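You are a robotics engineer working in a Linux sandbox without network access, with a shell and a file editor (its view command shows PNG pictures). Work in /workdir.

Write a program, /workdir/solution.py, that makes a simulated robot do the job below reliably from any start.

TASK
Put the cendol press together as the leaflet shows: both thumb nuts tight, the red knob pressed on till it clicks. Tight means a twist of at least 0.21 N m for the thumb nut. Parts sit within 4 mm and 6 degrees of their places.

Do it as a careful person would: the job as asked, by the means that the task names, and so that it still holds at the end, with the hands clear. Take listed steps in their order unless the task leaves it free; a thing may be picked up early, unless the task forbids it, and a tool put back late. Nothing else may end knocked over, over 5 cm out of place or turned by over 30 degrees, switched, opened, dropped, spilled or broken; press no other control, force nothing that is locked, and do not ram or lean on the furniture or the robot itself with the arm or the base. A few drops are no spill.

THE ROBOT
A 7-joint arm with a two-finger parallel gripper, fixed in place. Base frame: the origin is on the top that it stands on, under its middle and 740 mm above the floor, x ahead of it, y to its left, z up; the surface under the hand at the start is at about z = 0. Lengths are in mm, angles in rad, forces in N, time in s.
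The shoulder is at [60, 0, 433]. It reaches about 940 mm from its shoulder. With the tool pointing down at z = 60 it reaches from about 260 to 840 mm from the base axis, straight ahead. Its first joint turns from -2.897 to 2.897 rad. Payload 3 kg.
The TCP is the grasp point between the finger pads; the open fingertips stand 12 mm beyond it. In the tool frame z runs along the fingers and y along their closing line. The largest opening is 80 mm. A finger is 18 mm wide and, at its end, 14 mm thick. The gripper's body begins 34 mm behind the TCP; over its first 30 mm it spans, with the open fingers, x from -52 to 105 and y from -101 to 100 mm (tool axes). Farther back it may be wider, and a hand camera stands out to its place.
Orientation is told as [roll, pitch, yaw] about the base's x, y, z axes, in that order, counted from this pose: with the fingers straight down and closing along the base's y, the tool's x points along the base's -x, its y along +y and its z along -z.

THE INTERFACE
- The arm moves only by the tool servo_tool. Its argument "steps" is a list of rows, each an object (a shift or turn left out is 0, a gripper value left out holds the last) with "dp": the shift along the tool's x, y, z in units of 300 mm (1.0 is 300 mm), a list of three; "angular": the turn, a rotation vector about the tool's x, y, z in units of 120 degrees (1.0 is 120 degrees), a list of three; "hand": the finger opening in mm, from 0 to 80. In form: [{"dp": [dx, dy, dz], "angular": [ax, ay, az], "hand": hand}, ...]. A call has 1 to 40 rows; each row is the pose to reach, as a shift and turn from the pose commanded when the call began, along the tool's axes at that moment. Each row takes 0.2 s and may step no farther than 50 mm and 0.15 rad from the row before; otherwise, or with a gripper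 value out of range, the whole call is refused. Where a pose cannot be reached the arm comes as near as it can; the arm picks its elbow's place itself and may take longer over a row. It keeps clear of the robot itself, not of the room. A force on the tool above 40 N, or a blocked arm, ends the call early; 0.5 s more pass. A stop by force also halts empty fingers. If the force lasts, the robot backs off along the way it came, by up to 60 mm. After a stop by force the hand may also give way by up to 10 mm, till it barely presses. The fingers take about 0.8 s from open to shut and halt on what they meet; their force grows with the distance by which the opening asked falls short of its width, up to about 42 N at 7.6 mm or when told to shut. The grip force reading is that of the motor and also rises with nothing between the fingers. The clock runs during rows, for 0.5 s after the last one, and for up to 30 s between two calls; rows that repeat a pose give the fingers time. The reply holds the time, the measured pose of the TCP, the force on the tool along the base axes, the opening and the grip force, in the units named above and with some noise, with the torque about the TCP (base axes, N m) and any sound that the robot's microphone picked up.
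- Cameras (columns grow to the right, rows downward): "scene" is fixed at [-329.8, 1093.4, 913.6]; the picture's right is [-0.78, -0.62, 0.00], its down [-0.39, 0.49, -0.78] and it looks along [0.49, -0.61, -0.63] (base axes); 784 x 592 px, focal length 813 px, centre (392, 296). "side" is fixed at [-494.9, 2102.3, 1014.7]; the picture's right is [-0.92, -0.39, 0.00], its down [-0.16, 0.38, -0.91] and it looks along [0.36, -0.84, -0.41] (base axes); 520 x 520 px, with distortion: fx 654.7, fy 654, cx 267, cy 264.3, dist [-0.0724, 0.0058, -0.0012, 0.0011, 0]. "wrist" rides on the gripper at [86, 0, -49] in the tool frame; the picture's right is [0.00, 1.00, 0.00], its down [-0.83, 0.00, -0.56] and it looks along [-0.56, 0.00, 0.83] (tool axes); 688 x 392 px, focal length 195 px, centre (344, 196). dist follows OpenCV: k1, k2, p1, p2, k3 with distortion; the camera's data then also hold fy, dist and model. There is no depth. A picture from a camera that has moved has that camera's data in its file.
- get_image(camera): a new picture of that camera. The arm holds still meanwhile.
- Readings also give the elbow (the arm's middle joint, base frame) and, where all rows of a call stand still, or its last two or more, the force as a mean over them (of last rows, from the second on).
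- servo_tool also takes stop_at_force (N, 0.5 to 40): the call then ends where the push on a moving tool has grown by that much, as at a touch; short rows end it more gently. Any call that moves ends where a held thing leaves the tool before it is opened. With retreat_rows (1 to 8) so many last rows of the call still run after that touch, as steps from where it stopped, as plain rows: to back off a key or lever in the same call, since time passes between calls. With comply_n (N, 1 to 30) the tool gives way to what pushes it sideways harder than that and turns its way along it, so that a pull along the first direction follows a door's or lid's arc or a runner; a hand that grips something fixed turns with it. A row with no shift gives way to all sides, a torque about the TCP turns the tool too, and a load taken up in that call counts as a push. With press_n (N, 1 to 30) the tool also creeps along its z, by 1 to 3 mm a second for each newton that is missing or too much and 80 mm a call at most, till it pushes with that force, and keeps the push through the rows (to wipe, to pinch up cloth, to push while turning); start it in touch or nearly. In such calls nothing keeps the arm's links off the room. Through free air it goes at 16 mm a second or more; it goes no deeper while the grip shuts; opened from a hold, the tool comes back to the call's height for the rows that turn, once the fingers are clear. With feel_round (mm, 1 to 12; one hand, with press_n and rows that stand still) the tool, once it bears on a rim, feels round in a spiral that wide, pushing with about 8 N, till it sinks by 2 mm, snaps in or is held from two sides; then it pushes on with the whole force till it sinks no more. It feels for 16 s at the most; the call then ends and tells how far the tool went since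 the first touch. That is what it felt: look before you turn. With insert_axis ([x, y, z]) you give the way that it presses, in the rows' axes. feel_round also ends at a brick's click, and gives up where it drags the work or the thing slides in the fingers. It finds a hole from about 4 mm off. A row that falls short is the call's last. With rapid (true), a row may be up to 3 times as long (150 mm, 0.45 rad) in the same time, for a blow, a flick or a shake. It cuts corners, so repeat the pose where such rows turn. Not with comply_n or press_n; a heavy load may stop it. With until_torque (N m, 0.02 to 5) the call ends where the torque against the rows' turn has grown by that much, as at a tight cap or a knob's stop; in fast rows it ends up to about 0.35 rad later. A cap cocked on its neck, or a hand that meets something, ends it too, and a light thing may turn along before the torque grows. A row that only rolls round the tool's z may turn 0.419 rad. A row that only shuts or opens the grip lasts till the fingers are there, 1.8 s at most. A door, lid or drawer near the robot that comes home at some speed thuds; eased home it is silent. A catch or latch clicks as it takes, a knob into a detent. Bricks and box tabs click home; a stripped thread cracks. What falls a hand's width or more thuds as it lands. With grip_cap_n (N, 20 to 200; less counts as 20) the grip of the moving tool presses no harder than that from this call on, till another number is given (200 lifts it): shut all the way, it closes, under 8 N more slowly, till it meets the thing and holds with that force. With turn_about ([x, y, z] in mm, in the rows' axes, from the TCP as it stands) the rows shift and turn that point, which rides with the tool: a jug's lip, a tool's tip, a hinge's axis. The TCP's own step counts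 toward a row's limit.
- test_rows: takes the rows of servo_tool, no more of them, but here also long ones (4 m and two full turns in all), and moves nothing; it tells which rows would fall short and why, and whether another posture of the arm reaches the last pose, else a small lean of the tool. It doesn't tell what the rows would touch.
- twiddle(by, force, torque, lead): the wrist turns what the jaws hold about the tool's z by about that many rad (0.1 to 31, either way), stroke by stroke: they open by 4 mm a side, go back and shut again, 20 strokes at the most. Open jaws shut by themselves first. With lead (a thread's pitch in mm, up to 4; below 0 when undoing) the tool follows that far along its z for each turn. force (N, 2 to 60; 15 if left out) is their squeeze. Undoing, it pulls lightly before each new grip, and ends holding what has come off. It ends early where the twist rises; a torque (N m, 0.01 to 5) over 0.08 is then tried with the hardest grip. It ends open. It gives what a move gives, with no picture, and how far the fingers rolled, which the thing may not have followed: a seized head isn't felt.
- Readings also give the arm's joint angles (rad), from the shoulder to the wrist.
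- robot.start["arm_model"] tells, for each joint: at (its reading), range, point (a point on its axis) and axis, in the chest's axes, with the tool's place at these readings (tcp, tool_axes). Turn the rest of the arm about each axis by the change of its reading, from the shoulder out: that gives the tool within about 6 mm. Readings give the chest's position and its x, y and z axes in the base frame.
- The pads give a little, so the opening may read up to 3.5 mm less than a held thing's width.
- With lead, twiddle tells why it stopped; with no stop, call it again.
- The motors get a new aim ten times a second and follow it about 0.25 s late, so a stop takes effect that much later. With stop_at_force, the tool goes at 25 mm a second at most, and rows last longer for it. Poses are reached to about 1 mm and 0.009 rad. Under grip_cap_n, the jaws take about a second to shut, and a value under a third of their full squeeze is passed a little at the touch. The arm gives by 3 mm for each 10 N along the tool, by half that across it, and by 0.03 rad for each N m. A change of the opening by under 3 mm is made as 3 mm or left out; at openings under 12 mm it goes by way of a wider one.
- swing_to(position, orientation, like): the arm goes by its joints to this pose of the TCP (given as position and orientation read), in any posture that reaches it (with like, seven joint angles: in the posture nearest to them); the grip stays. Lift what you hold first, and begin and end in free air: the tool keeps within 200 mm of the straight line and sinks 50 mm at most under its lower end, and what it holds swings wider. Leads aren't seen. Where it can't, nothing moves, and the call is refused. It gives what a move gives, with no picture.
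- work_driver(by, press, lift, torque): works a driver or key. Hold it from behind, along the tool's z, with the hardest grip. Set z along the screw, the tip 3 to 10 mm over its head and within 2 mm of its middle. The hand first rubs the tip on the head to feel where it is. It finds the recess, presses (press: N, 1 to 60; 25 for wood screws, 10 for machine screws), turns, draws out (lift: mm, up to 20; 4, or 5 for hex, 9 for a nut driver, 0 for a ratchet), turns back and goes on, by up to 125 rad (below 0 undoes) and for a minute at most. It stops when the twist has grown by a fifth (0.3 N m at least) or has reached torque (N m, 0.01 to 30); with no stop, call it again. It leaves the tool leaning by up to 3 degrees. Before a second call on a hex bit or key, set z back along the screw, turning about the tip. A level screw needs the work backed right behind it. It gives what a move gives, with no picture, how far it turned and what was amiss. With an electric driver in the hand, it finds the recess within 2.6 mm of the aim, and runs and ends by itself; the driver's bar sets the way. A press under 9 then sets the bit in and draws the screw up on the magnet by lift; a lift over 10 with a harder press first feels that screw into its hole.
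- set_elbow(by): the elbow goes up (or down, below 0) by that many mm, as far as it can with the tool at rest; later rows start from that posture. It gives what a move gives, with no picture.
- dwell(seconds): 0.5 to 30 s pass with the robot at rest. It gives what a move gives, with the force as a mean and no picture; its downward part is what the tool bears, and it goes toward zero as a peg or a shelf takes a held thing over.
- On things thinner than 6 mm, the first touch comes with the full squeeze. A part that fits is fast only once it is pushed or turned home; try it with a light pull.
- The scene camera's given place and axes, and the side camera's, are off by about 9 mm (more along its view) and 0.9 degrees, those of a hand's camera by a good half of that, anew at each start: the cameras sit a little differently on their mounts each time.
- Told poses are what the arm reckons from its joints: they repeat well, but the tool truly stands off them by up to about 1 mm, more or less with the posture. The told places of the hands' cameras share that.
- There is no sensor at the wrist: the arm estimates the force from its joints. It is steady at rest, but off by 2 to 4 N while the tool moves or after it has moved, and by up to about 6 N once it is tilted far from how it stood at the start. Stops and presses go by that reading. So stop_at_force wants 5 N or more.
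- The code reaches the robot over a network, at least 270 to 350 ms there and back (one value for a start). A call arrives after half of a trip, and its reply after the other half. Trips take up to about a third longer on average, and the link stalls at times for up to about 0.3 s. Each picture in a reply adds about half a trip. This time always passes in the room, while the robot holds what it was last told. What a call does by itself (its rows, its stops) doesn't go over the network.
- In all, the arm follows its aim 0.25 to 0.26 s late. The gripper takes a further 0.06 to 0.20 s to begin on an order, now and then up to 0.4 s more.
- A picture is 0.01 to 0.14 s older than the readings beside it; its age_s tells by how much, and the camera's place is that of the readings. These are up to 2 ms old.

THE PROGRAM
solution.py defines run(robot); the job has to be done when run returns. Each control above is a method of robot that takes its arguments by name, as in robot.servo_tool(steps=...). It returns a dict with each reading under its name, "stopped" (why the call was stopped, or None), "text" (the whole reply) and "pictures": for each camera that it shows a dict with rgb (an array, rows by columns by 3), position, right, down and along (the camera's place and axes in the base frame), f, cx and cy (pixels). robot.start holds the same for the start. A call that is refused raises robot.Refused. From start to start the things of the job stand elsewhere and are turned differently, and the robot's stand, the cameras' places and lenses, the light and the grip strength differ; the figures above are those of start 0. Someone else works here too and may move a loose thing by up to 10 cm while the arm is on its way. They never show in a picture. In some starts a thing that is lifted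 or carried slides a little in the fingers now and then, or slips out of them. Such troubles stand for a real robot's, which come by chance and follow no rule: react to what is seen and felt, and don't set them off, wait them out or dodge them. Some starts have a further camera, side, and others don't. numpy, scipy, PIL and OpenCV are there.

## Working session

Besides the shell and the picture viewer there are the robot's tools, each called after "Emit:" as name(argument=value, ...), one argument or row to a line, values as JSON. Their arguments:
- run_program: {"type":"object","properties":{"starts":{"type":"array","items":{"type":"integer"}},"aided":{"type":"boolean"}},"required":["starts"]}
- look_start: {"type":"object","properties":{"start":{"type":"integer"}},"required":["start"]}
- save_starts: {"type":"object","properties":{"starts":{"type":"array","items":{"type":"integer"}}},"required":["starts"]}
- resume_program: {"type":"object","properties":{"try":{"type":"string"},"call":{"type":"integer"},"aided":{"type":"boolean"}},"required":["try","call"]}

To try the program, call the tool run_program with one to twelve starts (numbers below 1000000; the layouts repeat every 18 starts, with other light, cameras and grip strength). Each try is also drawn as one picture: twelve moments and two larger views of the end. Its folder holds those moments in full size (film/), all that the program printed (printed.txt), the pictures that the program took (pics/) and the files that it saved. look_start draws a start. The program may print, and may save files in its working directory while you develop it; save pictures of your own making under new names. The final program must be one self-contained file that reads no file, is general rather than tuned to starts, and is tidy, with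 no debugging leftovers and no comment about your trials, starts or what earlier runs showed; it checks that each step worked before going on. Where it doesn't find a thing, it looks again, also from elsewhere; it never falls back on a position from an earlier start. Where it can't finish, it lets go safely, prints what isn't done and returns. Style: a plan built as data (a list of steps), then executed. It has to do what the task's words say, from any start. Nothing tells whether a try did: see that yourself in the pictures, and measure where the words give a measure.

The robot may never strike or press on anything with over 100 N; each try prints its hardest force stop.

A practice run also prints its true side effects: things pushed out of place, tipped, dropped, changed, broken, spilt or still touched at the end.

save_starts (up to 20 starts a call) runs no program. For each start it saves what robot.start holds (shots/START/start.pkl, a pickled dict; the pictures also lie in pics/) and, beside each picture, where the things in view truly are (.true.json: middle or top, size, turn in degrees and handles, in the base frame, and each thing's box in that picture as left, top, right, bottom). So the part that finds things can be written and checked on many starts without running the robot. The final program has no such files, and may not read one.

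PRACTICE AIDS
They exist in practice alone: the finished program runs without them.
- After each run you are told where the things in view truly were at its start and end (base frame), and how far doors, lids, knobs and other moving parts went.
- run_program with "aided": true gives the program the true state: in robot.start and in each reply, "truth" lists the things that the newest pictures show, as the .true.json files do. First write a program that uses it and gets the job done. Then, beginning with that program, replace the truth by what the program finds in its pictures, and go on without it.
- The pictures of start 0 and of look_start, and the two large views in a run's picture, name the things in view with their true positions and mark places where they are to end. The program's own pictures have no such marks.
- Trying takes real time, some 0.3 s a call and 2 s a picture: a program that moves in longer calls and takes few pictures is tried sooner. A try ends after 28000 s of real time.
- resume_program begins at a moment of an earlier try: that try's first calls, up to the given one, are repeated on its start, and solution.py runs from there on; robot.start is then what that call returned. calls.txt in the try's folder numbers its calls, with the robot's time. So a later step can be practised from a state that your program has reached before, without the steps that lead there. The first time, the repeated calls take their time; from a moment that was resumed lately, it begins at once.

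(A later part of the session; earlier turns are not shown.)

```bash
cd /workdir && cat src/f_* src/g_*
```

```text
# ------------------------------------------------------------------------ what the things look like
# An edge is a set of rows: a point, the edge's direction, and for the flank of a cylinder how far
# the outline lies beside that point.

def rim(radius, z, x=0.0):
    points = ring(radius, z, max(14, int(1.8 * radius)))
    return np.c_[points + (x, 0, 0), unit(np.cross(UP, points)), np.zeros(len(points))]


def flank(radius, low, high, x=0.0):
    return np.array([[x, 0, z, 0, 0, 1, side * radius] for side in (-1, 1)
                     for z in np.linspace(low, high, int((high - low) / 5) + 3)])


def oblong(x, y, z, corner, step=5):
    rows = [[t, side * y, z, 1, 0, 0, 0] for side in (-1, 1)
            for t in np.linspace(corner - x, x - corner, int(2 * x / step))]
    rows += [[side * x, t, z, 0, 1, 0, 0] for side in (-1, 1)
             for t in np.linspace(corner - y, y - corner, max(10, int(2 * y / step)))]
    return np.array(rows, float)


def on_sheet(rows, right, up):
    """Points or edges drawn on the leaflet's sloping sheet."""
    slope = turn(x=63)
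    points = apply(shift(y=-97) @ slope @ shift(right, up), rows[:, :3])
    return points if rows.shape[1] == 3 else np.c_[points, apply(slope, rows[:, 3:6]), rows[:, 6]]


def spots(xs, ys, z):
    return np.array([(a * x, b * y, z) for x, y, a, b in product(xs, ys, (-1, 1), (-1, 1))], float)


EDGE_LISTS = {
    "base": [oblong(99.8, 59.8, 17.7, 6), rim(37.9, 23)] + [
        edge for x in (-POST, POST)
        for edge in (rim(9.9, 70, x), flank(9.8, 25, 66, x), flank(3.8, 80, 174, x))],
    "post": [flank(3.9, 120, 162), flank(3.9, 166, 176), rim(3.9, POST_TOP)],
    "bowl": [rim(52.2, 40.7)],
    "cradle": [oblong(92, 29.1, 8, 8), rim(22.6, 7.5), rim(4.5, 7.6, -POST), rim(4.5, 7.6, POST)],
    "spacer": [rim(9.9, 74), rim(4.3, 74), flank(9.8, 4, 70), rim(9.9, 0)],
    "sieve": [rim(29.2, 21), rim(25.5, 20), flank(29, 9, 19), rim(28.8, 7)],
    "barrel": [rim(21, 60), rim(24, 60), flank(24, 6, 56), rim(24, 0)],
    "plunger": [rim(20.5, 14.4), rim(20.5, 0), flank(3.9, 18, 136), flank(2.5, 140, 146)],
    "lid": [rim(26.8, 16), rim(4, 16), rim(26.9, 6.3)],
    "yoke": [oblong(92, 14.1, 12, 6), oblong(92, 13.9, 0, 6)] + [
        rim(4.5, 11.6, x) for x in (-POST, 0, POST)],
    "nut": [rim(14.5, 16), rim(3.6, 16), flank(14.4, 3, 13), rim(14.5, 0)],
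    "knob": [rim(19.9, 25.6), rim(19.6, 13.7), flank(19.8, 15, 24)],
    "ribbed tray": [oblong(120, 130, 14, 20, 10)],
    "blue tray": [oblong(128.2, 128.2, 14, 20, 10)],
    "leaflet": [on_sheet(oblong(210, 148.5, 0, 5, 14), 0, 153.5),
                on_sheet(oblong(45.5, 28, 0, 3), 151.5, 50)],
}
EDGES = {kind: np.vstack(edges) for kind, edges in EDGE_LISTS.items()}

# Ranges of hue, saturation and brightness, with the table taken as grey of brightness 1.
COLOURS = {
    "green": ((125, 155), (0.15, 0.6), (0.4, 1.05)),
    "blue": ((200, 228), (0.16, 0.5), (0.45, 1.2)),
    "red": ((-10, 9), (0.42, 1), (0.4, 2)),
    "brass": ((33, 56), (0.48, 1), (0.35, 2.5)),
    "wood": ((19, 28), (0.45, 0.75), (0.35, 1.3)),
    "beige": ((25, 42), (0.19, 0.36), (0.45, 1.25)),
    "cream": ((22, 46), (0.11, 0.26), (0.9, 2)),
    "white": ((-60, 50), (0.03, 0.13), (1.05, 2.5)),
    "steel": ((-80, 40), (0.025, 0.1), (0.6, 2)),
    "black": ((-90, 270), (0, 0.36), (0, 0.45)),
    "dark": ((-90, 270), (0, 1), (0, 0.38)),
}

# Each thing's colour, with points that show it and points round the thing that do not.
PATCHES = {
    "base": ("green", spots((15, 50, 90), (20, 50), 18), oblong(112, 72, 18, 20, 40)[:, :3]),
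    "bowl": ("cream", np.r_[ring(46, 39, 14), ring(22, 30, 6)], ring(60, 41, 14)),
    "cradle": ("steel", spots((30, 58, 85), (8, 22), 8),
               np.r_[oblong(101, 38, 8, 12, 40)[:, :3], ring(8, 6, 8)]),
    "spacer": ("black", np.r_[ring(6, 72, 6), ring(5, 40, 4), ring(6, 4, 6)], ring(16, 74, 14)),
    "sieve": ("brass", np.r_[ring(25, 19, 12), ring(12, 15, 4)], ring(36, 21, 12)),
    "barrel": ("dark", np.r_[ring(16, 60, 10), ring(6, 60, 3)], ring(24, 60, 14)),
    "plunger": ("white", ring(15, 14, 10), ring(28, 14, 10)),
    "lid": ("green", np.r_[ring(22, 15, 10), ring(11, 15, 5)], ring(34, 16, 12)),
    "yoke": ("wood", spots((12, 38, 62, 86), (8,), 11), oblong(101, 24, 12, 10, 40)[:, :3]),
    "nut": ("brass", ring(9.5, 15, 8), ring(21, 16, 10)),
    "knob": ("red", np.r_[ring(15, 24, 8), ring(5, 28, 3)], ring(27, 25, 10)),
    "ribbed tray": ("beige", np.r_[spots((30, 70, 108), (119,), 6), spots((108,), (25, 75), 6),
                                   spots((20, 55), (35,), 4) + (0, 65, 0)],
                    np.r_[oblong(132, 142, 12, 20, 60)[:, :3],
                          spots((35, 60, 80), (15,), 27) - (0, 22, 0),
                          spots((15, 45, 80), (5,), 31) - (0, 95, 0)]),
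    "blue tray": ("blue", spots((40, 116), (40, 116), 6), oblong(141, 141, 12, 20, 60)[:, :3]),
    "leaflet": ("white", on_sheet(np.r_[spots((8, 94, 108, 196), (30, 60), 0),
                                        spots((20, 90, 200), (3,), 0) - (0, 140, 0)], 0, 153),
                on_sheet(np.r_[oblong(222, 160, 0, 20, 40)[:, :3],
                               spots((12, 36), (8, 20), 0) + (151, -103, 0)], 0, 153)),
}


class View:
    """One picture of the hand camera."""

    def __init__(self, picture, eyes):
        self.eyes, arm = eyes, eyes.arm
        self.tool = told_pose(picture) @ inverse(eyes.told_mount)
        self.opening = round(arm.width)
        self.focal = picture["f"]
        self.centre = np.array([picture["cx"], picture["cy"]]) - 0.5
        self.rgb = cv2.GaussianBlur(picture["rgb"].astype(np.float32), (0, 0), 0.6)
        self.load = [Thing(arm.held.kind, self.tool @ arm.hold)] if arm.held else []
        self.tints = {}
        self.mask()

    def camera(self):
        return self.tool @ self.eyes.mount

    def pixels(self, points):
        """Where points, given in the camera's axes, show in the picture."""
        return points[..., :2] / np.maximum(points[..., 2:], 1e-3) * self.focal + self.centre

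    def mask(self):
        """Mark where the picture is free of the hand, and also of the robot's stand."""
        def without(mask, solids, pose):
            for solid in solids:
                points = apply(inverse(self.camera()) @ pose, solid.skin(20))
                points = points[points[:, 2] > 25]
                if len(points) > 2:
                    cv2.fillConvexPoly(mask, cv2.convexHull(self.pixels(points).astype(int)), 0)
            return cv2.erode(mask, np.ones((5, 5), np.uint8))
        frame = np.pad(np.ones(np.subtract(self.rgb.shape[:2], 6), np.uint8), 3)
        self.free = without(frame, hand_solids(self.opening), self.tool)
        self.table = without(self.free.copy(), SOLIDS["stand"], np.eye(4))

    def riding(self):
        """The view as if taken from where the hand is now, which is true of what the hand holds."""
        view = copy(self)
        view.tool, view.load = self.eyes.arm.pose, []
        return view

    def at(self, image, pixels):
        rows, columns = image.shape[:2]
        return image[np.clip(pixels[..., 1] + 0.5, 0, rows - 1).astype(int),
                     np.clip(pixels[..., 0] + 0.5, 0, columns - 1).astype(int)]

    def tint(self, colour, points):
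        """How well the picture has a colour at points of the room, and which of them it shows."""
        if colour not in self.tints:
            hsv = cv2.cvtColor(cv2.blur(self.rgb, (3, 3)) / self.eyes.grey, cv2.COLOR_RGB2HSV)
            hsv[..., 0] = wrap(hsv[..., 0] - 90) + 90
            low, high = np.array(COLOURS[colour], np.float32).T
            soft = np.array([6, 0.3 * low[1] + 0.005, 0.12], np.float32)
            self.tints[colour] = np.clip(1 + np.minimum(hsv - low, high - hsv) / soft, 0, 1).prod(-1)
        pixels = self.pixels(apply(inverse(self.camera()), points))
        shown = self.at(self.table if colour in ("black", "dark") else self.free, pixels)
        return self.at(self.tints[colour], pixels) * shown, shown

    def steps(self, pixels, normals, reach):
        """How sharply the colour changes across edges, each half pixel from -reach to reach."""
        offsets = np.arange(-reach - 0.5, reach + 0.6, 0.5)
        spots = (pixels[:, None] + normals[:, None] * offsets[:, None]).astype(np.float32)
        along = (normals[:, None, ::-1] * (1, -1)).astype(np.float32)
        strips = [cv2.remap(self.rgb, spots + side * along, None, cv2.INTER_CUBIC,
                            borderMode=cv2.BORDER_REPLICATE) for side in (-1, 0, 1)]
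        colour = sum(strips) / 3
        change = length(colour[:, 2:] - colour[:, :-2]) - 0.4 * length(strips[2] - strips[0])[:, 1:-1]
        return offsets[1:-1], np.maximum(change, 0) / (colour.mean((1, 2))[:, None] + 20)


def told_pose(picture):
    pose = shift(*picture["position"])
    axes = np.c_[picture["right"], picture["down"], picture["along"]]
    pose[:3, :3] = Rotation.from_matrix(axes).as_matrix()
    return pose


def hidden(points, eye, things, margin):
    """Which of the points lie behind one of the things."""
    ways = np.r_[1, 2, 3.5, 5, 7, 9, np.arange(12, 260, 5.0)]
    span = length(eye - points)[:, None]
    rays = points[:, None] + unit(eye - points)[:, None] * np.minimum(ways, span)[..., None]
    behind = np.zeros(len(points), bool)
    for thing in things:
        if thing.kind not in UNREAL:
            behind |= thing.distance(rays, 2.0).min(1) < margin
    return behind


class Outline:
    """The edge points of a thing that one view shows."""

    def __init__(self, kind, pose, view, blockers):
        self.view = view
        points, ways, beside = np.split(EDGES[kind], (3, 6), axis=1)
        eye = view.camera()[:3, 3]
        toward = (apply(inverse(pose), eye) - points) * (1, 1, 0)
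        near = np.minimum(abs(beside) / length(toward)[:, None], 1)
        points = (points + abs(beside) * near * unit(toward)
                  + beside * np.sqrt(1 - near ** 2) * np.cross(UP, unit(toward)))
        placed = apply(pose, points)
        seen = apply(inverse(view.camera()), placed)
        shown = ((near[:, 0] < 0.8) & (seen[:, 2] > 20) & (view.at(view.free, view.pixels(seen)) > 0)
                 & (length(np.cross(unit(placed - eye), ways @ pose[:3, :3].T)) > 0.2)
                 & (placed[:, 2] > 2))
        shown[shown] = ~hidden(placed[shown], eye, [Thing(kind, pose)], -0.3)
        shown[shown] = ~hidden(placed[shown], eye, blockers + view.load, 1.2)
        self.points, self.ways, self.index = points[shown], ways[shown], np.flatnonzero(shown)

    def project(self, pose):
        local = inverse(self.view.camera()) @ pose
        seen = apply(local, self.points)
        pixels = self.view.pixels(seen)
        ways = unit(self.view.pixels(seen + 0.1 * self.ways @ local[:3, :3].T) - pixels)
        normals = ways[:, ::-1] * (1, -1)
        slope = np.c_[normals, -(normals * seen[:, :2]).sum(1) / seen[:, 2]]
        slope *= self.view.focal / seen[:, 2:]
        own = slope @ local[:3, :3]
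        self.by_thing = np.c_[own, np.radians(np.cross(self.points, own))]
        self.by_camera = -np.c_[slope, np.radians(np.cross(seen, slope))]
        return pixels, normals

    def misses(self, pose, reach):
        """How far from each point the picture has an edge, in pixels, and how distinct that is."""
        offsets, steps = self.view.steps(*self.project(pose), reach + 0.5)
        before, step, after = steps[:, :-2], steps[:, 1:-1], steps[:, 2:]
        peaks = np.where((step >= before) & (step > after), step, 0)
        best = (np.sqrt(peaks) * np.exp(-0.7 * (offsets[1:-1] / reach) ** 2)).argmax(1)
        before, step, after, peak = (values[np.arange(len(best)), best]
                                     for values in (before, step, after, peaks))
        between = 0.25 * (after - before) / np.maximum(2 * step - before - after, 1e-6)
        return (offsets[1:-1][best] + np.clip(between, -0.25, 0.25),
                np.clip((peak - 0.025) / 0.09, 0, 1))

    def votes(self, pose, moves):
        """How much edge the points would lie on after each of several small moves."""
        pixels, normals = self.project(pose)
        moved = moves @ self.by_thing.T
        reach = min(np.ceil(abs(moved).max()) + 1, 60)
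        steps = self.view.steps(pixels, normals, reach)[1]
        strength = steps / (steps + 0.15)
        columns = np.round(2 * (np.clip(moved, -reach, reach) + reach)).astype(int)
        return strength[np.arange(len(pixels)), columns].sum(1)
```

```bash
cd /workdir && cat src/h_* src/i_*
```

```text
# For things that are not round: the turn after which they look the same.
PERIODS = {"base": 180, "cradle": 180, "yoke": 180, "blue tray": 90, "ribbed tray": 360,
           "leaflet": 360}
LONG = ("cradle", "yoke")
SURE = 0.5      # the score from which a fit counts as the thing
GONE = 0.25     # the score under which a thing is taken to have left its place
FLOORS = {"base": 18.0, "blue tray": 4.0, "ribbed tray": 4.0}


class Fit:
    """A thing's pose, drawn onto its edges in some views.

    `play` tells how far it may be expected to stray from the first guess, in the three shifts and
    the three turns of the axes `pivot`.
    """

    def __init__(self, kind, pose, views, blockers, play=None, pivot=np.eye(4)):
        self.kind, self.pose, self.guess = kind, pose, pose
        self.views, self.blockers = views, blockers
        self.from_pivot = np.array([motion(pivot @ nudge(six) @ inverse(pivot)) * 100
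                                    for six in np.eye(6) / 100]).T
        standing = (20, 20, 0.5, 0.05, 0.05, 20 if kind in PERIODS else 0.01)
        self.play = np.array(standing if play is None else play)
        self.trace()

    def trace(self):
        outlines = [Outline(self.kind, self.pose, view, self.blockers) for view in self.views]
        self.outlines = [outline for outline in outlines if len(outline.points) > 5]
        self.count = sum(len(outline.points) for outline in self.outlines)

    def snap(self, *reaches):
        """Take the best pose on a grid that reaches so far in the three shifts and three turns."""
        count = 13 if np.count_nonzero(reaches) < 4 else 9
        grid = np.stack(np.meshgrid(*(np.linspace(-reach, reach, count if reach else 1)
                                      for reach in reaches)), -1).reshape(-1, 6) @ self.from_pivot.T
        if self.outlines:
            votes = sum(outline.votes(self.pose, grid) for outline in self.outlines)
            self.guess = self.pose = self.pose @ nudge(grid[votes.argmax()])
            self.trace()
        return self

    def equations(self, reach):
        """Weighted rows: the effect of the thing's motion and of the camera's, and the miss."""
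        rows, agreed = [], 0.0
        for outline in self.outlines:
            miss, distinct = outline.misses(self.pose, reach)
            weight = np.sqrt(distinct) / (1 + (2 * miss / reach) ** 2) / 0.7
            rows.append(np.c_[outline.by_thing, outline.by_camera, miss] * weight[:, None])
            agreed += (distinct * np.exp(-miss ** 2)).sum()
        self.quality = agreed / max(self.count, 1)
        back = np.c_[np.eye(6, 12), motion(inverse(self.pose) @ self.guess)]
        rows.append(np.linalg.solve(self.from_pivot, back) / self.play[:, None])
        return np.vstack(rows)

    def refine(self, reaches=(3, 2.5, 2, 1.5, 1.5)):
        for reach in reaches:
            rows = self.equations(reach)
            self.pose = self.pose @ nudge(np.linalg.lstsq(rows[:, :6], rows[:, 12], rcond=None)[0])
        return self

    def score(self):
        """From 0 to 1, how well edges and colour bear the pose out."""
        colour, inner, _ = PATCHES[self.kind]
        points, right, count = apply(self.pose, inner), 0.5, 1.0
        for outline in self.outlines:
            view = outline.view
            tint, shown = view.tint(colour, points)
            shown = (shown > 0) & ~hidden(points, view.camera()[:3, 3], self.blockers + view.load, -0.5)
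            right, count = right + tint[shown].sum(), count + shown.sum()
        return self.quality * np.sqrt(right / count) * self.count / (self.count + 8)


def laid_out(kind, points, places, view):
    """Points of a thing at many places; those in front of a round thing sink to its foot."""
    laid = places[:, None] + points
    if kind not in PERIODS:
        facing = (view.camera()[:2, 3] - places[:, :2]) @ points[:, :2].T > 0
        laid[..., 2] -= points[:, 2] * (facing & (length(points[:, :2]) > bounds(kind)[1][0] + 3))
    return laid


class Eyes:
    """Finds things in the pictures of the hand camera."""

    def __init__(self, arm):
        self.arm = arm
        self.told_mount = inverse(arm.pose) @ told_pose(arm.robot.start["pictures"]["wrist"])
        self.mount = self.told_mount

    def look(self):
        return View(self.arm.robot.get_image(camera="wrist")["pictures"]["wrist"], self)

    def calibrate(self, base, views):
        """Find how the camera sits on the hand: the base has to stand still from view to view."""
        corners = np.array(list(product((-100, 100), (-60, 60), (18,))))
        sights = []
        for view in views:
            fit = Fit("base", base.pose, [view], self.arm.others(base), (20, 20, 8, 0.4, 0.4, 20))
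            fit.snap(24, 24, 0, 0, 0, 7).snap(12, 12, 28, 0, 0, 2).snap(3, 3, 6, 0, 0, 1).refine()
            if fit.count > 100 and fit.quality > 0.4:
                sights.append((view.tool, apply(inverse(view.camera()) @ fit.pose, corners)))
        if len(sights) < 4:
            raise Trouble("the camera could not be calibrated")

        def misfit(x):
            return np.concatenate([x[:6] / (5, 5, 5, 0.4, 0.4, 0.4)] + [
                (apply(hand @ self.told_mount @ nudge(x[:6]), seen)
                 - apply(base.pose @ nudge((*x[6:8], 0, 0, 0, x[8])), corners)).ravel()
                for hand, seen in sights])
        x = least_squares(misfit, np.zeros(9), loss="soft_l1", diff_step=1e-4).x
        self.mount = self.told_mount @ nudge(x[:6])
        base.pose = base.pose @ nudge((*x[6:8], 0, 0, 0, x[8]))
        self.adjust([base], views)

    def adjust(self, things, views):
        """Refine the things' poses and the camera's place together."""
        fits = [Fit(thing.kind, thing.pose, views, self.arm.others(thing),
                    (20, 20, 0.01, 0.005, 0.005, 20 if thing.kind in PERIODS else 0.01))
                for thing in things]
        for reach in (3, 2, 1.5, 1.5):
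            blocks = [fit.equations(reach) for fit in fits]
            shared = np.vstack(blocks)
            step = np.linalg.lstsq(np.c_[block_diag(*(rows[:, :6] for rows in blocks)),
                                         shared[:, 6:12]], shared[:, 12], rcond=None)[0]
            self.mount = self.mount @ nudge(step[-6:])
            for thing, fit, own in zip(things, fits, step.reshape(-1, 6)):
                thing.pose = fit.pose = fit.pose @ nudge(own)
        for view in views:
            view.mask()

    def balance(self, view):
        """Take the table, the greenest of the plain surfaces in an overview, as grey."""
        colours = cv2.blur(view.rgb, (9, 9))[:230].reshape(-1, 3)
        plain = colours[(np.ptp(colours, axis=1) < 0.2 * colours.max(1)) & (colours.min(1) > 70)]
        green = plain[:, 1] / plain[:, 0]
        self.grey = 1.05 * np.median(plain[green > np.median(green)], 0)

    def resting(self, kind, pose):
        """The pose at the height at which a thing would rest there."""
        supports = [thing for thing in self.arm.things if thing.kind in FLOORS]
        if kind in LONG:
            keel = apply(at_height(pose, 0.5), np.linspace((-85, 0, 0), (85, 0, 0), 60))
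            levels = [z for z in (0, 4, 14) if clearance(keel + z * UP, supports) > 0] + [19]
        else:
            levels = [FLOORS[thing.kind] for thing in supports if kind not in PERIODS and all(
                abs(inverse(thing.pose) @ pose)[:2, 3] < bounds(thing.kind)[1][:2])] + [0]
        return upright(pose, levels[0])

    def proposals(self, kind, views, middle, radius):
        """Poses at which the pictures have a patch of the thing's colour, the best first."""
        colour, inner, outer = PATCHES[kind]
        size = bounds(kind)[1][:2].min()
        step = np.clip(size / 3.5, 4, 14) + 3 * (kind == "yoke")
        grid = np.mgrid[-radius:radius:step, -radius:radius:step, 0:1].reshape(3, -1).T
        grid = grid[length(grid) < radius] + (*middle[:2], 14 if kind in LONG else 2)
        yaws = range(0, PERIODS.get(kind, 1), 10 if size < 100 else 5)
        scores = np.zeros((len(yaws), len(grid)))
        for row, yaw in zip(scores, yaws):
            alive = np.arange(len(grid))
            for points, weight in ((inner, 1.0), (outer, -0.8)):
                points = apply(turn(z=yaw), points)
                right, shown = np.sum([view.tint(colour, laid_out(kind, points, grid[alive], view))
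                                       for view in views], (0, 3))
                row[alive] += weight * right / (shown + 0.3 * len(points))
                alive = alive[row[alive] > 0.2]
        best, scores = scores.argmax(0), scores.max(0)
        while scores.max() > 0.12:
            i = scores.argmax()
            yield shift(*grid[i]) @ turn(z=yaws[best[i]])
            scores[length(grid - grid[i]) < max(size, 16)] = 0

    def find(self, kind, views, middle, radius, but=None):
        """The best fit of a kind of thing within a radius, clear of the things already known."""
        others, fits = [thing for thing in self.arm.others(but) if thing.kind not in UNREAL], []
        for pose in islice(self.proposals(kind, views, middle, radius), 25):
            pose = self.resting(kind, pose)
            core = apply(pose, PATCHES[kind][1])
            if any(thing.distance(core).min() < (3 if thing.kind == kind else -3)
                   for thing in others if "tray" not in thing.kind):
                continue
            fit = Fit(kind, pose, views, others)
            if fit.count > 12:
                reach = 15 if kind in PERIODS else 8
                fits.append(fit.snap(reach, reach, 0, 0, 0, 6 * (kind in PERIODS)).refine())
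                if len(fits) == 8 or fits[-1].score() > SURE + 0.1:
                    break
        self.fits = fits  # DEV
        return max(fits, key=Fit.score, default=None)
# -------------------------------------------------------------------- keeping track of the things
# A gaze is the camera's distance, and the hand's turn and tilt in degrees.

CALIBRATION_GAZES = [(310, -80, 5), (320, -40, 40), (290, 0, 15), (320, 40, 40), (310, 80, 5)]
SEARCH_GAZES = [(300, -45, 10), (300, 0, 32), (300, 45, 10)]
TRAYS = {"blue tray": ("bowl", "sieve", "knob", "lid", "plunger", "barrel"),
         "ribbed tray": ("yoke", "cradle", "spacer", "spacer", "nut", "nut")}


class Scout(Eyes):
    """Leads the camera about, and keeps the arm's model of the table true."""

    def __init__(self, arm):
        super().__init__(arm)
        self.base = None
        self.unmoved = set()    # things that were missed in a picture, yet found in their places

    def tour(self, point, gazes):
        return [self.look() for gaze in gazes if self.arm.gaze(point * (1, 1, 0) + 15 * UP, *gaze)]

    def overview(self, direction, yaw=0.0):
        return self.tour(SHOULDER + apply(turn(z=direction), (330, 0, 0)), [(410, yaw, 10)])

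    def sight(self, kind, views, middle):
        """Add one of the large things, looking farther and farther round until it shows."""
        for aside in (0, -40, 40, -80, 80, -120, 120):
            direction = bearing(middle) + aside
            views += self.overview(direction) if aside else []
            spot = SHOULDER + apply(turn(z=aside), middle - SHOULDER)
            fit = self.find(kind, views[-3:], spot, 420)
            if fit and fit.score() > GONE + 0.1:
                self.arm.things.append(Thing(kind, fit.pose))
                return self.arm.things[-1]
        raise Trouble(f"the {kind} is nowhere to be seen")

    def survey(self):
        """Find everything on the table, and calibrate the camera on the way."""
        arm, scene = self.arm, self.arm.robot.start["pictures"]["scene"]
        arm.move(at_height(arm.aim, max(arm.aim[2, 3], 335)))
        arm.things[1:] = [Thing("unseen", np.eye(4))]
        watched = scene["position"] - scene["along"] * scene["position"][2] / scene["along"][2]
        views = self.overview(bearing(watched)) or [self.look()]
        self.balance(views[0])
        self.base = self.sight("base", views, apply(views[0].camera(), 150 * UP))
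        middle = self.base.pose[:3, 3]
        for aside in (-20, 20):
            views += self.overview(bearing(middle) + aside, -aside)
        leaflet, *trays = (self.sight(kind, views, middle) for kind in ("leaflet", *TRAYS))
        arm.things[1] = Thing("fence", leaflet.pose @ shift(y=97))
        views += self.tour(middle, CALIBRATION_GAZES)
        for _ in range(2):
            self.calibrate(self.base, views)
        for thing in (leaflet, *trays):
            self.seek(thing, views, 130, GONE + 0.1)
        for tray in trays:
            near = self.tour(tray.pose[:3, 3], SEARCH_GAZES)
            for kind in TRAYS[tray.kind]:
                arm.things.append(self.seek(Thing(kind, tray.pose), near))
            views += near
        self.adjust([thing for thing in arm.things if thing.kind in PATCHES], views)

    def seek(self, thing, views=None, radius=280, sure=SURE):
        """Find a thing round its last place: in the views, else by looking there and elsewhere."""
        last = thing.pose[:3, 3]
        spots = [last] + sorted((other.pose[:3, 3] for other in self.arm.things
                                 if other.kind in FLOORS), key=lambda spot: length(spot - last))
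        for spot, seen in [(last, views)] * bool(views) + [(spot, None) for spot in spots]:
            seen = seen or self.tour(spot, SEARCH_GAZES)
            fit = self.find(thing.kind, seen, spot, radius, thing) if seen else None
            NOTE("seek", thing.kind, fit and fit.score(), fit and fit.pose[:3, 3])  # DEV
            if fit and fit.score() > sure:
                self.put(thing, self.resting(thing.kind, fit.pose))
                return thing
        raise Trouble(f"the {thing.kind} is nowhere to be seen")

    def put(self, thing, pose):
        """Note a thing's new pose; what is built on the base goes with it."""
        period = PERIODS.get(thing.kind, 360)
        thing.pose = pose @ turn(z=period * round((heading(thing.pose) - heading(pose)) / period))
        for part in self.arm.things:
            if part.seat is not None:
                part.pose = self.base.pose @ part.seat

    def track(self, thing, views):
        """Follow a thing in new views; false if they show that it has left its place."""
        fit = Fit(thing.kind, thing.pose, views, self.arm.others(thing))
        if fit.count < 20:
            return True
        score = fit.snap(4, 4, 0, 0, 0, 2 * (thing.kind in PERIODS)).refine().score()
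        NOTE("track", thing.kind, fit.count, round(score, 2), motion(inverse(thing.pose) @ fit.pose))  # DEV
        if score > SURE and apart(fit.pose, thing.pose) > 2:
            self.put(thing, upright(fit.pose, thing.pose[2, 3]))
        return score > GONE

    def review(self, views, near):
        """Check the loose things near one of them, and seek the missing; true if none was."""
        gone = [thing for thing in self.arm.others()
                if thing.kind in PATCHES and thing.seat is None and thing not in self.unmoved
                and apart(thing.pose, near.pose) < 230 and not self.track(thing, views)]
        for thing in gone:
            before = thing.pose
            if apart(self.seek(thing).pose, before) < 5:
                self.unmoved.add(thing)
        return not gone

    def pinpoint(self, thing, views, *but):
        """A thing's pose in close views. Its height is left free, so that errors of the camera's
        place shift it just as they shift the part in the hand."""
        spin, slack = 2 * (thing.kind in PERIODS), 0.5 if thing.kind == "post" else 2.0
        fit = Fit(thing.kind, thing.pose, views, self.arm.others(thing, *but),
                  (slack, slack, 0.5, 0.02, 0.02, spin + 0.01))
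        fit.snap(slack, slack, 0, 0, 0, spin).refine()
        NOTE("pinpoint", thing.kind, fit.count, round(fit.quality, 2), motion(inverse(thing.pose) @ fit.pose), "err", ERR(thing.kind, fit.pose))  # DEV
        return fit.pose if fit.quality > GONE else thing.pose

    def gauge(self, views, play):
        """Find how the held thing sits in the fingers; gives how far it has slid."""
        arm = self.arm
        start = (arm.held.kind, arm.pose @ arm.hold, [view.riding() for view in views], [])
        fit = Fit(*start, play, inverse(arm.hold)).refine()
        slid = Fit(*start, np.maximum(play, (3, 0, 3, 0, 4, 0)), inverse(arm.hold))
        slid.snap(8, 0, 8, 0, 12, 0).snap(2, 2, 2, 0, 3, 0).refine()
        NOTE("gauge", arm.held.kind, fit.count, round(fit.quality, 2), round(slid.quality, 2), motion(inverse(arm.pose) @ fit.pose @ inverse(arm.hold)), motion(inverse(arm.pose) @ slid.pose @ inverse(arm.hold)), "err", ERR(arm.held.kind, fit.pose))  # DEV
        if slid.quality > fit.quality + 0.05:
            fit = slid
        if fit.quality > GONE:
            arm.hold = inverse(arm.pose) @ fit.pose
```

```bash
cd /workdir && cat dev/mk.sh dev/spy.py dev/tail.py dev/n.sh dev/sub.py dev/vis.py dev/lg.sh dev/two.sh dev/plantest.py
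```

```text
#!/bin/bash
cd /workdir; cat src/[a-z]_*.py dev/spy.py dev/tail.py > solution.py; python3 -m py_compile solution.py && wc -l solution.py

# ---- development wrapper
import pickle as _pk, time as _time
np.set_printoptions(precision=2,suppress=True,linewidth=200)
NAMES={'press base':'base','enamel bowl':'bowl','cradle plate':'cradle','yoke bar':'yoke','sieve cup':'sieve','barrel lid':'lid','thumb nut':'nut','palm knob':'knob','cendol press leaflet':'leaflet','draining tray':'blue tray'}
class Spy:
    STD=('t','position','orientation','ft_force','moment','width','grasp_force','joint angles','elbow','chest position','chest axes','stopped','text','pictures','truth','arm_model',"joints allow a turn about the tool's z of",'stops so far','taken')
    def __init__(s,r):
        s.r=r; s.start=r.start; s.Refused=r.Refused; s.n=0; s.np=0; s.last=r.start; s.truth=r.start.get('truth'); s.log=open('log.txt','w',buffering=1); s.tag=''; s.extra={}
        import builtins
        def pr(*a,**k): builtins.print(*a,**k); builtins.print('>>',*a,file=s.log)
        globals()['print']=pr; globals()['SPY']=s
    def note(s,*a):
        import builtins; builtins.print('##',*a,file=s.log)
    def __getattr__(s,name):
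        def call(**k):
            try: rep=getattr(s.r,name)(**k)
            except s.r.Refused as e:
                s.log.write(f'REFUSED {name} {e} {np.round(k.get("like",0),2)} {np.round(k.get("position",0))}\n'); raise
            s.n+=1
            kk={a:b for a,b in k.items() if a not in('steps','position','orientation','like')}
            if name=='get_image':
                s.truth=rep.get('truth')
                pc=rep['pictures'][k['camera']]
                _pk.dump(dict(pc,rgb=cv2.imencode('.png',pc['rgb'])[1],reading={a:b for a,b in s.last.items() if a!='pictures'},truth=s.truth,**s.extra),open(f'{s.n:03d}_{s.tag}.pkl','wb'))
                s.log.write(f'{s.n} picture {s.tag}\n')
            elif 'position' in rep:
                s.last=rep
                ex={a:b for a,b in rep.items() if a not in s.STD and not a.startswith('stopped')}
                s.log.write(f"{s.n} t{rep['t']} {name[:5]}{len(k.get('steps',[])) or ''} {kk or ''} p{rep['position']} o{rep['orientation']} F{rep['ft_force']} M{rep['moment']} w{rep['width']}/{rep['grasp_force']} q{np.round(rep['joint angles'],2).tolist()} {(rep['stopped'] or '')[:60].replace('the force on the tool changed by as much as','force')} {ex or ''}\n".replace(', ',','))
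            else: s.log.write(f"{s.n} {name} {rep['text']}\n")
            return rep
        return call
def true_things(truth):
    return [Thing(NAMES.get(t['name'],t['name']),shift(t['centre'][0],t['centre'][1],t['foot_top_z'][0])@turn(z=t['yaw'])) for t in truth or [] if NAMES.get(t['name'],t['name']) in SOLIDS]
def NOTE(*a):
    if 'SPY' in globals(): SPY.note(*a)
def ERR(kind,pose):
    T=true_things(SPY.truth) if 'SPY' in globals() else []
    if kind=='post': T=[Thing('post',t.pose@shift(x)) for t in T if t.kind=='base' for x in(-POST,POST)]
    T=[t for t in T if t.kind==kind]
    if not T: return None
    t=min(T,key=lambda t:apart(t.pose,pose))
    return np.r_[(pose-t.pose)[:3,3],[wrap(heading(pose)-heading(t.pose),PERIODS[kind])] if kind in PERIODS else []].round(1)
_run=run
def run(robot):
    import sys,traceback
    spy=Spy(robot); look=Eyes.look; build=Fitter.build; cur={'k':'survey','old':[]}
    def look2(self):
        f=sys._getframe(1)
        while f.f_code.co_name.startswith('<'): f=f.f_back
        a=self.arm; spy.tag=cur['k']+'_'+f.f_code.co_name
        spy.extra=dict(mount=self.mount,told=self.told_mount,grey=getattr(self,'grey',None),hold=a.hold,held=a.things.index(a.held) if a.held else None,things=[(t.kind,t.pose,t.seat) for t in a.things])
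        v=look(self)
        for t in spy.truth or []:
            k=NAMES.get(t['name'],t['name']); c=np.array(t['centre']); same=[o for o in cur['old'] if o[0]==k]
            if len(same)<(2 if k in('nut','spacer') else 1) and all(length(o[1]-c)>5 for o in same): cur['old'].append([k,c]); continue
            o=min(same,key=lambda o:length(o[1]-c))
            if length(o[1]-c)>3:
                if k!=cur['k'] or not a.held: spy.note('MOVED',k,o[1],c,'tilt',t['tilt'])
                if len(same)>1: o=[q for q in same if not any(length(q[1]-u['centre'])<3 for u in spy.truth if u is not t)]; o=min(o or same,key=lambda o:length(o[1]-c))
                o[1]=c
        return v
    def build2(self,step):
        cur['k']=step.kind; spy.note('STEP',step.kind,step.x,'cpu',round(_time.process_time())); return build(self,step)
    Eyes.look=look2; Fitter.build=build2
    import builtins
    globals()['print']=lambda *a:(builtins.print('>>',*a,file=spy.log),'is in place' in str(a[0]) or builtins.print(*a))
    try: _run(spy)
    except Exception: print(traceback.format_exc()[-700:])
#!/bin/bash
# n.sh rundir from to [exclude]
sed -n "/${2:-.}/,/${3:-NEVER}/p" runs/$1*/log.txt | grep -E '^(##|>>|REFUSED)' | grep -vE "${4:-track}" | sed 's/^## //; s/  */ /g; s/\[ /[/g; s/ \]/]/g; s/\b0\././g'
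def sub(f,a,b,n=1):
    f=f if '/' in f else [g for g in __import__('glob').glob('/workdir/src/'+f+'_*.py')][0]
    s=open(f).read(); assert s.count(a)>=1,(f,a); open(f,'w').write(s.replace(a,b) if n==0 else s.replace(a,b,n))
def block(f,a,b,new):
    f=f if '/' in f else [g for g in __import__('glob').glob('/workdir/src/'+f+'_*.py')][0]
    s=open(f).read(); i=s.index(a); j=s.index(b,i+1) if b else len(s); open(f,'w').write(s[:i]+new+s[j:])
exec(open('/workdir/dev/env.py').read())
from PIL import Image,ImageDraw
class FakeArm:
    held=None; hold=None; width=80
    others=Pilot.others
def loadpic(f):
    p=pickle.load(open(f,'rb'))
    if p['rgb'].ndim<3: p['rgb']=cv2.imdecode(p['rgb'],1)
    return p
def rundir(s): return sorted(glob.glob(f'/workdir/runs/02[123]_start{s}'))[-1]
def reading_pose(r):
    class R: start=r
    return Arm(R).pose
def alltruth(pics):
    th={}
    for p in pics:
        for t in p['truth']: th[(t['name'],round(t['centre'][0]/25+.3),round(t['centre'][1]/25+.3)) if t['name'] in('spacer','thumb nut') else t['name']]=t
    out=[]
    for t in true_things(th.values()):
        if not any(o.kind==t.kind and apart(o.pose,t.pose)<5 for o in out): out.append(t)
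    return out
def overlay(view,items,scale=3,crop=None,miss=True):
    """items: (Outline,pose)"""
    im=Image.fromarray(np.clip(view.rgb*1.25,0,255).astype('u1')).resize((688*scale,392*scale),Image.BICUBIC); d=ImageDraw.Draw(im); P=[]
    for o,pose in items:
        if not len(o.points): continue
        px,n=o.project(pose); P.append(px)
        for p in (px+.5)*scale: d.rectangle([p[0]-1,p[1]-1,p[0],p[1]],fill=(255,0,255))
    if crop and P:
        P=np.vstack(P); c=(P.min(0)+P.max(0))/2; im=im.crop(tuple(int(v*scale) for v in (c[0]-crop[0]/2,c[1]-crop[1]/2,c[0]+crop[0]/2,c[1]+crop[1]/2)))
    return im
def sheet(ims,cols,out='/workdir/v/a.png'):
    w=max(i.width for i in ims);h=max(i.height for i in ims)
    W=Image.new('RGB',(w*cols,h*((len(ims)+cols-1)//cols)))
    for i,im in enumerate(ims): W.paste(im,((i%cols)*w,(i//cols)*h))
    W.save(out)
def setup(s,d=None):
    fs=sorted(glob.glob((d or rundir(s))+'/*.pkl')); fs=[f for f in fs if 'scene' not in f]
    pics=[loadpic(f) for f in fs]
    class R: start=pickle.load(open(f'/workdir/shots/{s}/start.pkl','rb'))
    arm=Pilot(R); eyes=Eyes(arm); views=[]
    for p,f in zip(pics,fs):
        arm.width=p['reading']['width']; v=View(p,eyes); v.tag=f.split('/')[-1][:-4]; v.pic=p; views.append(v)
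    return arm,eyes,views,alltruth(pics)
def six(p): return np.r_[p[:3,3],np.degrees(rotation_vector(p))]

def revive(f):
    """Fitter in the state at a saved picture; gives fitter, view"""
    f=sorted(glob.glob(f))[-1]; p=loadpic(f)
    class R: start=dict(p['reading'],pictures={'wrist':p})
    F=Fitter(R); a=F.arm; s=F.scout; s.told_mount=p['told']; s.mount=p['mount']; s.grey=p['grey']
    a.things=[Thing(*t) for t in p['things']]; a.hold=p['hold']; a.held=None if p['held'] is None else a.things[p['held']]
    if len(a.things)>2: s.base=one(a.things,'base')
    v=View(p,s); v.pic=p; v.tag=f.split('/')[-1][:-4]
    return F,v
#!/bin/bash
# lg.sh run from to
sed -n "/$2/,/${3:-NEVER}/p" runs/$1*/log.txt | grep -v " picture" | sed 's/q\[[^]]*\] //; s/{.stop_at_force.: \([0-9]*\)}/s\1/; s/force was asked.*//; s/{.mean force.*//' | cut -c1-${4:-170}
#!/bin/bash
# two.sh script args... : splits args over two processes
export OMP_NUM_THREADS=1 OPENBLAS_NUM_THREADS=1
s=$1; shift; n=$(( ($#+1)/2 )); a=("$@")
python3 $s "${a[@]:0:n}" > /tmp/1 2>&1 & python3 $s "${a[@]:n}" > /tmp/2 2>&1; wait; cat /tmp/1 /tmp/2
exec(open('/workdir/dev/vis.py').read())
fitted=pickle.load(open('/workdir/dev/fitted.pkl','rb'))
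for s in map(int,sys.argv[1:]):
    class R: start=pickle.load(open(f'/workdir/shots/{s}/start.pkl','rb'))
    F=Fitter(R); arm=F.arm; arm.things+=[Thing(k,p) for k,p in fitted[s]]; F.scout.base=one(arm.things,'base'); arm.things.append(Thing('fence',one(arm.things,'leaflet').pose@shift(y=97)))
    out=[]; t0=time.time()
    def route(j):
        arm.joints=arm.aloft(arm.joints)
        try:
            r=arm.clear_route(arm.aloft(j)); g=min(arm.gap(q) for a,b in zip(r,r[1:]) for q in np.linspace(a,b,20))
            if g<15: out.append(f'gap{g:.0f}')
        except Trouble: out.append('NOROUTE')
        arm.joints=j
    for st in PLAN:
        part=min((t for t in arm.things if t.kind==st.kind and t.seat is None),key=lambda t:apart(t.pose,F.seat(st)))
        w=F.way_to_grip(part,st)
        if not w and st.kind=='yoke':
            got=[]; F.approach=lambda p,w:got.append(w)
            try: F.draw_out(part); h=inverse(one(arm.things,'ribbed tray').pose)@got[0].poses[-1]; out.append(f'HOOK x{h[0,3]:.0f} r{arm.room(got[0].poses,got[0].opening):.1f}')
            except Trouble: out.append('NOHOOK')
            part.pose=one(arm.things,'ribbed tray').pose@shift(0,-9,19); w=F.way_to_grip(part,st)
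        if w:
            hold=inverse(w.poses[-1])@part.pose; r=arm.room(w.poses,w.opening,part); e=easiest_posture(w.poses)[1]
            p=arm.choose(F.ways_to_seat(st,hold),part); r2=arm.room(p.poses,p.opening,part); route(w.joints); arm.width=HANDLING[st.kind].width; arm.held,arm.hold=part,hold; route(p.joints); arm.held=None; arm.joints=posture_near(shift(z=40)@p.poses[-1],p.joints) if p.poses[0][2,3]<p.poses[1][2,3]+40 else p.joints
            out.append(f'{st.kind[:3]}{"("+str(w.cost)+")" if w.cost else ""} {r:.0f}/{r2:.0f}'+(f' e{e:.0f}' if e>2 else ''))
        else: out.append(st.kind+' NONE')
        part.seat=shift(st.x,0,st.z); part.pose=F.seat(st)
    print(s,'|'.join(out),f'{time.time()-t0:.0f}s',flush=True)
```

View /workdir/start0/pics/000_scene.png

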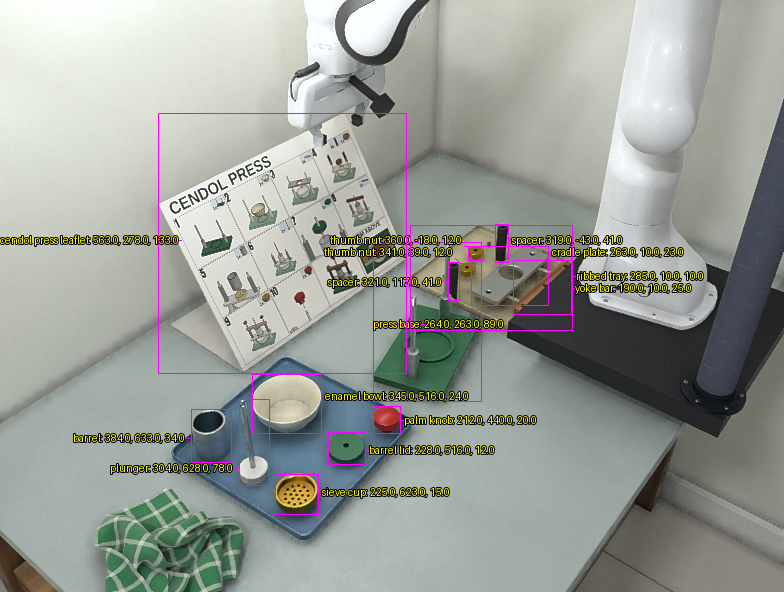

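```bash
cd /workdir && tail -32 runs/026_start3/log.txt | cut -c1-330; echo; tail -12 runs/026_start16/log.txt | cut -c1-300; echo; tail -12 runs/026_start7/log.txt | cut -c1-300; echo; cat runs/028_start3/printed.txt | head -40; cat runs/027_start3/printed.txt | head
```

```text
## track nut 40 0.72 [ 0.15  0.29 -0.01 -0.    0.   -0.  ]
## track nut 50 0.72 [ 0.05 -0.21 -0.09  0.   -0.    0.  ]
542 t867.5 servo7  p[360.9,-61.4,85.5] o[-0.004,0.002,1.571] F[-1.4,-0.8,0.0] M[-0.02,0.03,0.14] w43.6/0.0 q[2.02,-0.56,-2.58,2.69,-1.7,0.29,-0.5]  
543 picture nut_approach
## track ribbed tray 56 0.8 [-0.45 -0.55 -0.38  0.    0.01  0.11]
## track nut 50 0.63 [-0.38  0.46  0.06  0.    0.    0.  ]
## track nut 50 0.68 [-0.47  0.19  0.08  0.   -0.   -0.  ]
## pinpoint nut 100 0.9 [-0.32 -0.1   0.29  0.    0.    0.  ] err [-0.2 -0.   0.3]
544 t871.3 servo11 {'stop_at_force': 10} p[361.0,-61.0,35.8] o[-0.004,0.0,1.571] F[-2.7,-0.5,2.1] M[0.01,-0.12,0.14] w43.6/0.0 q[1.92,-0.82,-2.54,2.58,-1.92,0.45,-0.4]  
545 t873.4 servo6 {'stop_at_force': 9} p[360.7,-61.0,21.3] o[-0.004,0.0,1.571] F[-0.1,-0.2,-0.1] M[-0.09,0.05,0.07] w43.6/0.0 q[1.94,-0.87,-2.56,2.55,-1.96,0.47,-0.37]  
546 picture nut_approach
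## pinpoint nut 150 0.86 [-0.08 -0.01  0.22  0.    0.    0.  ] err [-0.3 -0.1  0.2]
547 t875.7 servo1  p[360.7,-61.0,21.1] o[-0.004,0.0,1.571] F[-0.1,-0.3,-0.1] M[-0.08,0.05,0.08] w28.1/43.3 q[1.94,-0.87,-2.56,2.55,-1.96,0.47,-0.37]  {'mean force': [-0.07,-0.31,-0.1]}
548 picture nut_take
## gauge nut 40 0.67 0.7 [ 0.26  0.07  0.01 -0.11 -0.22  0.  ] [ 2.13  0.05 -1.15 -0.16  0.43  0.  ] err [-0.4 -0.3  0.2]
549 t877.5 servo2  p[360.6,-60.8,35.7] o[-0.004,0.002,1.571] F[0.2,-1.0,-1.8] M[0.11,0.14,0.01] w28.1/42.7 q[1.92,-0.82,-2.54,2.58,-1.92,0.45,-0.39]  
550 t879.7 servo7  p[360.9,-61.0,86.1] o[-0.004,0.0,1.571] F[-1.3,1.1,-1.2] M[-0.25,-0.17,0.13] w28.1/42.8 q[1.87,-0.62,-2.45,2.7,-1.72,0.38,-0.52]  
551 picture nut_take
## gauge nut 40 0.58 0.54 [-0.07  0.16 -0.02 -0.05  0.28 -0.  ] [-8.71 -0.27  5.44  0.09 -4.55  0.  ] err [-0.4  0.7  0.2]
REFUSED swing_to it found no way there; nothing moved
552 t882.6 swing  p[421.8,15.0,186.0] o[-0.272,0.199,2.431] F[-2.9,-1.8,-2.5] M[0.07,-0.39,0.25] w28.1/43.0 q[1.82,-0.35,-2.13,2.71,-1.99,0.11,-0.87]  
REFUSED swing_to it found no way there; nothing moved
REFUSED swing_to it found no way there; nothing moved
>> Trying again: the arm did not swing as planned.
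REFUSED swing_to it found no way there; nothing moved
REFUSED swing_to it found no way there; nothing moved
REFUSED swing_to it found no way there; nothing moved
>> Trying again: the arm did not swing as planned.
REFUSED swing_to it found no way there; nothing moved
REFUSED swing_to it found no way there; nothing moved
REFUSED swing_to it found no way there; nothing moved
>> Stopping: the arm did not swing as planned. Not fitted: nut, nut, knob.

237 t402.4 swing  p[210.0,616.3,250.2] o[-0.007,-0.348,0.88] F[1.9,-0.3,0.0] M[-0.16,0.36,0.14] w57.7/25.1 q[1.25,0.42,0.07,2.1,-0.53,0.36,0.91]  
238 t404.9 swing  p[281.3,508.4,250.8] o[0.01,-0.152,1.424] F[-0.8,-0.2,-1.6] M[-0.05,0.07,0.13] w57.7/25.0 q[0.72,0.27,0.42,2.31,-0.13,0.44,-0.2]  
239 t407.4 swing  p[309.2,393.1,243.5] o[0.09,-0.199,2.013] F[-0.3,-0.8,-1.6] M[0.02,0.11,0.05] w57.7/25.6 q[0.23,0.13,0.73,2.52,0.27,0.52,-1.3]  
240 t410.0 swing  p[303.3,273.5,213.3] o[-0.002,-0.358,2.594] F[1.4,0.2,-1.9] M[-0.02,0.28,0.22] w57.7/25.1 q[-0.06,-0.0,0.84,2.74,0.65,0.6,-2.4]  
241 t411.4 swing  p[303.2,273.7,213.3] o[0.0,-0.356,2.594] F[1.4,0.3,-1.8] M[-0.03,0.26,0.22] w57.7/25.0 q[-0.06,-0.0,0.84,2.74,0.65,0.6,-2.4]  
>> Trying again: the arm did not swing as planned.
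242 t413.0 swing  p[303.2,273.7,213.3] o[0.0,-0.356,2.594] F[1.4,0.2,-1.9] M[-0.01,0.26,0.22] w57.7/25.4 q[-0.06,-0.0,0.84,2.74,0.65,0.6,-2.4]  
243 t414.4 swing  p[303.2,273.7,213.3] o[0.0,-0.356,2.594] F[1.3,0.4,-2.0] M[-0.02,0.29,0.2] w57.7/24.9 q[-0.06,-0.0,0.84,2.74,0.65,0.6,-2.4]  
>> Trying again: the arm did not swing as planned.
244 t416.0 swing  p[303.2,273.7,213.3] o[0.0,-0.356,2.594] F[1.4,0.2,-1.9] M[-0.01,0.27,0.2] w57.7/25.4 q[-0.06,-0.0,0.84,2.74,0.65,0.6,-2.4]  
245 t417.5 swing  p[303.2,273.7,213.3] o[0.0,-0.356,2.594] F[1.4,0.2,-1.9] M[-0.02,0.28,0.22] w57.7/24.9 q[-0.06,-0.0,0.84,2.74,0.65,0.6,-2.4]  
>> Stopping: the arm did not swing as planned. Not fitted: sieve, barrel, plunger, lid, yoke, nut, nut, knob.

396 picture yoke_tour
## MOVED yoke [ 173. -159.   25.] [ 206. -192.   25.] tilt 0
397 t652.8 swing  p[232.0,-244.2,223.0] o[-0.002,0.559,-0.956] F[2.1,-3.6,1.4] M[0.19,0.23,-0.17] w60.4/0.0 q[-0.4,0.01,-0.56,2.66,0.0,1.03,-0.0]  
398 t654.2 swing  p[231.9,-244.2,223.0] o[-0.002,0.559,-0.956] F[2.1,-3.4,1.4] M[0.18,0.22,-0.18] w60.4/0.0 q[-0.4,0.01,-0.56,2.66,0.0,1.03,-0.0]  
>> Trying again: the arm did not swing as planned.
399 t655.5 servo1  p[231.9,-244.2,223.0] o[-0.002,0.559,-0.956] F[2.1,-3.3,1.3] M[0.18,0.27,-0.19] w40.4/0.0 q[-0.4,0.01,-0.56,2.66,0.0,1.03,-0.0]  {'mean force': [2.11,-3.32,1.36]}
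400 t658.2 swing  p[156.8,-254.3,226.2] o[0.004,0.524,-1.735] F[1.0,-0.7,0.8] M[0.13,0.35,-0.03] w40.4/0.1 q[-1.39,-0.12,0.08,2.8,0.26,0.96,0.21]  
401 picture yoke_tour
402 t661.9 swing  p[232.4,-244.2,223.1] o[0.002,0.557,-0.957] F[0.8,-1.4,0.3] M[0.11,0.12,-0.23] w40.4/0.1 q[-0.51,0.0,-0.44,2.66,0.0,1.03,-0.0]  
403 t663.2 swing  p[232.3,-244.2,223.2] o[0.003,0.557,-0.957] F[0.8,-1.4,0.3] M[0.1,0.13,-0.26] w40.4/0.0 q[-0.52,0.0,-0.44,2.66,0.0,1.03,-0.0]  
404 t664.9 swing  p[232.3,-244.2,223.1] o[0.003,0.557,-0.957] F[0.8,-1.5,0.4] M[0.11,0.13,-0.23] w40.4/0.1 q[-0.52,0.0,-0.44,2.66,0.0,1.03,-0.0]  
>> Stopping: the arm did not swing as planned. Not fitted: yoke, nut, nut, knob.

pre ok [-0.02  0.01  0.03  0.    0.02 -0.01 -0.01]
A ok [-0.07 -0.04  0.06  0.01  0.03  0.04 -0.06]
1 ok [ 0.01  0.01 -0.02  0.01  0.02  0.   -0.02]
A ok [-0.06 -0.03  0.05  0.01  0.03  0.03 -0.05]
0.83 ok [ 0.01  0.01 -0.02  0.01  0.02  0.   -0.03]
A ok [-0.06 -0.03  0.05  0.01  0.04  0.03 -0.06]
0.66 ok [-0.04  0.01  0.04  0.    0.03 -0.01 -0.04]
A ok [-0.07 -0.04  0.06  0.01  0.03  0.03 -0.05]
0.5 ok [-0.03  0.01  0.02  0.02  0.08 -0.   -0.09]
A ok [-0.08 -0.04  0.07  0.01  0.02  0.04 -0.05]
0.33 ok [-0.05 -0.01  0.04  0.01  0.05  0.01 -0.07]
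A ok [-0.08 -0.05  0.06  0.01  0.03  0.04 -0.06]
0.16 ok [-0.07 -0.03  0.06  0.02  0.05  0.03 -0.06]
A ok [-0.08 -0.04  0.07  0.01  0.02  0.04 -0.05]
225 ok [-0.   -0.02  0.01 -0.   -0.02  0.01  0.02]
True [ 1.97  0.26 -1.74  2.72 -2.6  -0.53 -1.44]
A ok [-0.06 -0.03  0.05  0.01  0.02  0.03 -0.05]
209 ok [-0. -0.  0. -0. -0.  0.  0.]
True [ 1.96  0.25 -1.72  2.72 -2.61 -0.53 -1.42]
A ok [-0.07 -0.04  0.05  0.01  0.04  0.03 -0.06]
servo 300 True [300. 209.   0.] [-0.62 -0.19  0.29  3.03  0.2   0.3  -0.13] [ 87.  10. 758.]
servo 280 True [280. 209.   0.] [-1.21 -0.41  1.13  3.03  0.94  0.47 -0.61] [ 97. 114. 737.]
servo 260 True [260. 209.   0.] [-1.37 -1.01  1.5   3.03  1.43  1.02 -0.86] [ 88. 275. 606.]
servo 240 False [259. 209.   0.] [-1.38 -1.23  1.56  3.03  1.52  1.23 -0.87] [ 83. 307. 541.]
servo 220 False [258. 209.   0.] [-1.37 -1.36  1.6   3.03  1.57  1.35 -0.87] [ 80. 319. 498.]
elbow -40 [370. 209.   0.] [-1.83 -0.48  1.65  2.74  0.98  0.59 -0.68] [179. 126. 710.]
servo 280 True [280. 209.   0.] [-1.35 -0.56  1.32  3.    1.13  0.61 -0.73] [105. 165. 711.]
servo 240 False [258. 209.   0.] [-1.37 -1.23  1.56  3.03  1.52  1.23 -0.87] [ 82. 308. 541.]
servo 220 False [258. 208.   0.] [-1.37 -1.35  1.6   3.03  1.57  1.35 -0.87] [ 80. 319. 500.]
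back [370. 209.   0.] [-1.77 -1.37  1.63  2.69  1.53  1.37 -0.92] [201. 289. 490.]
```

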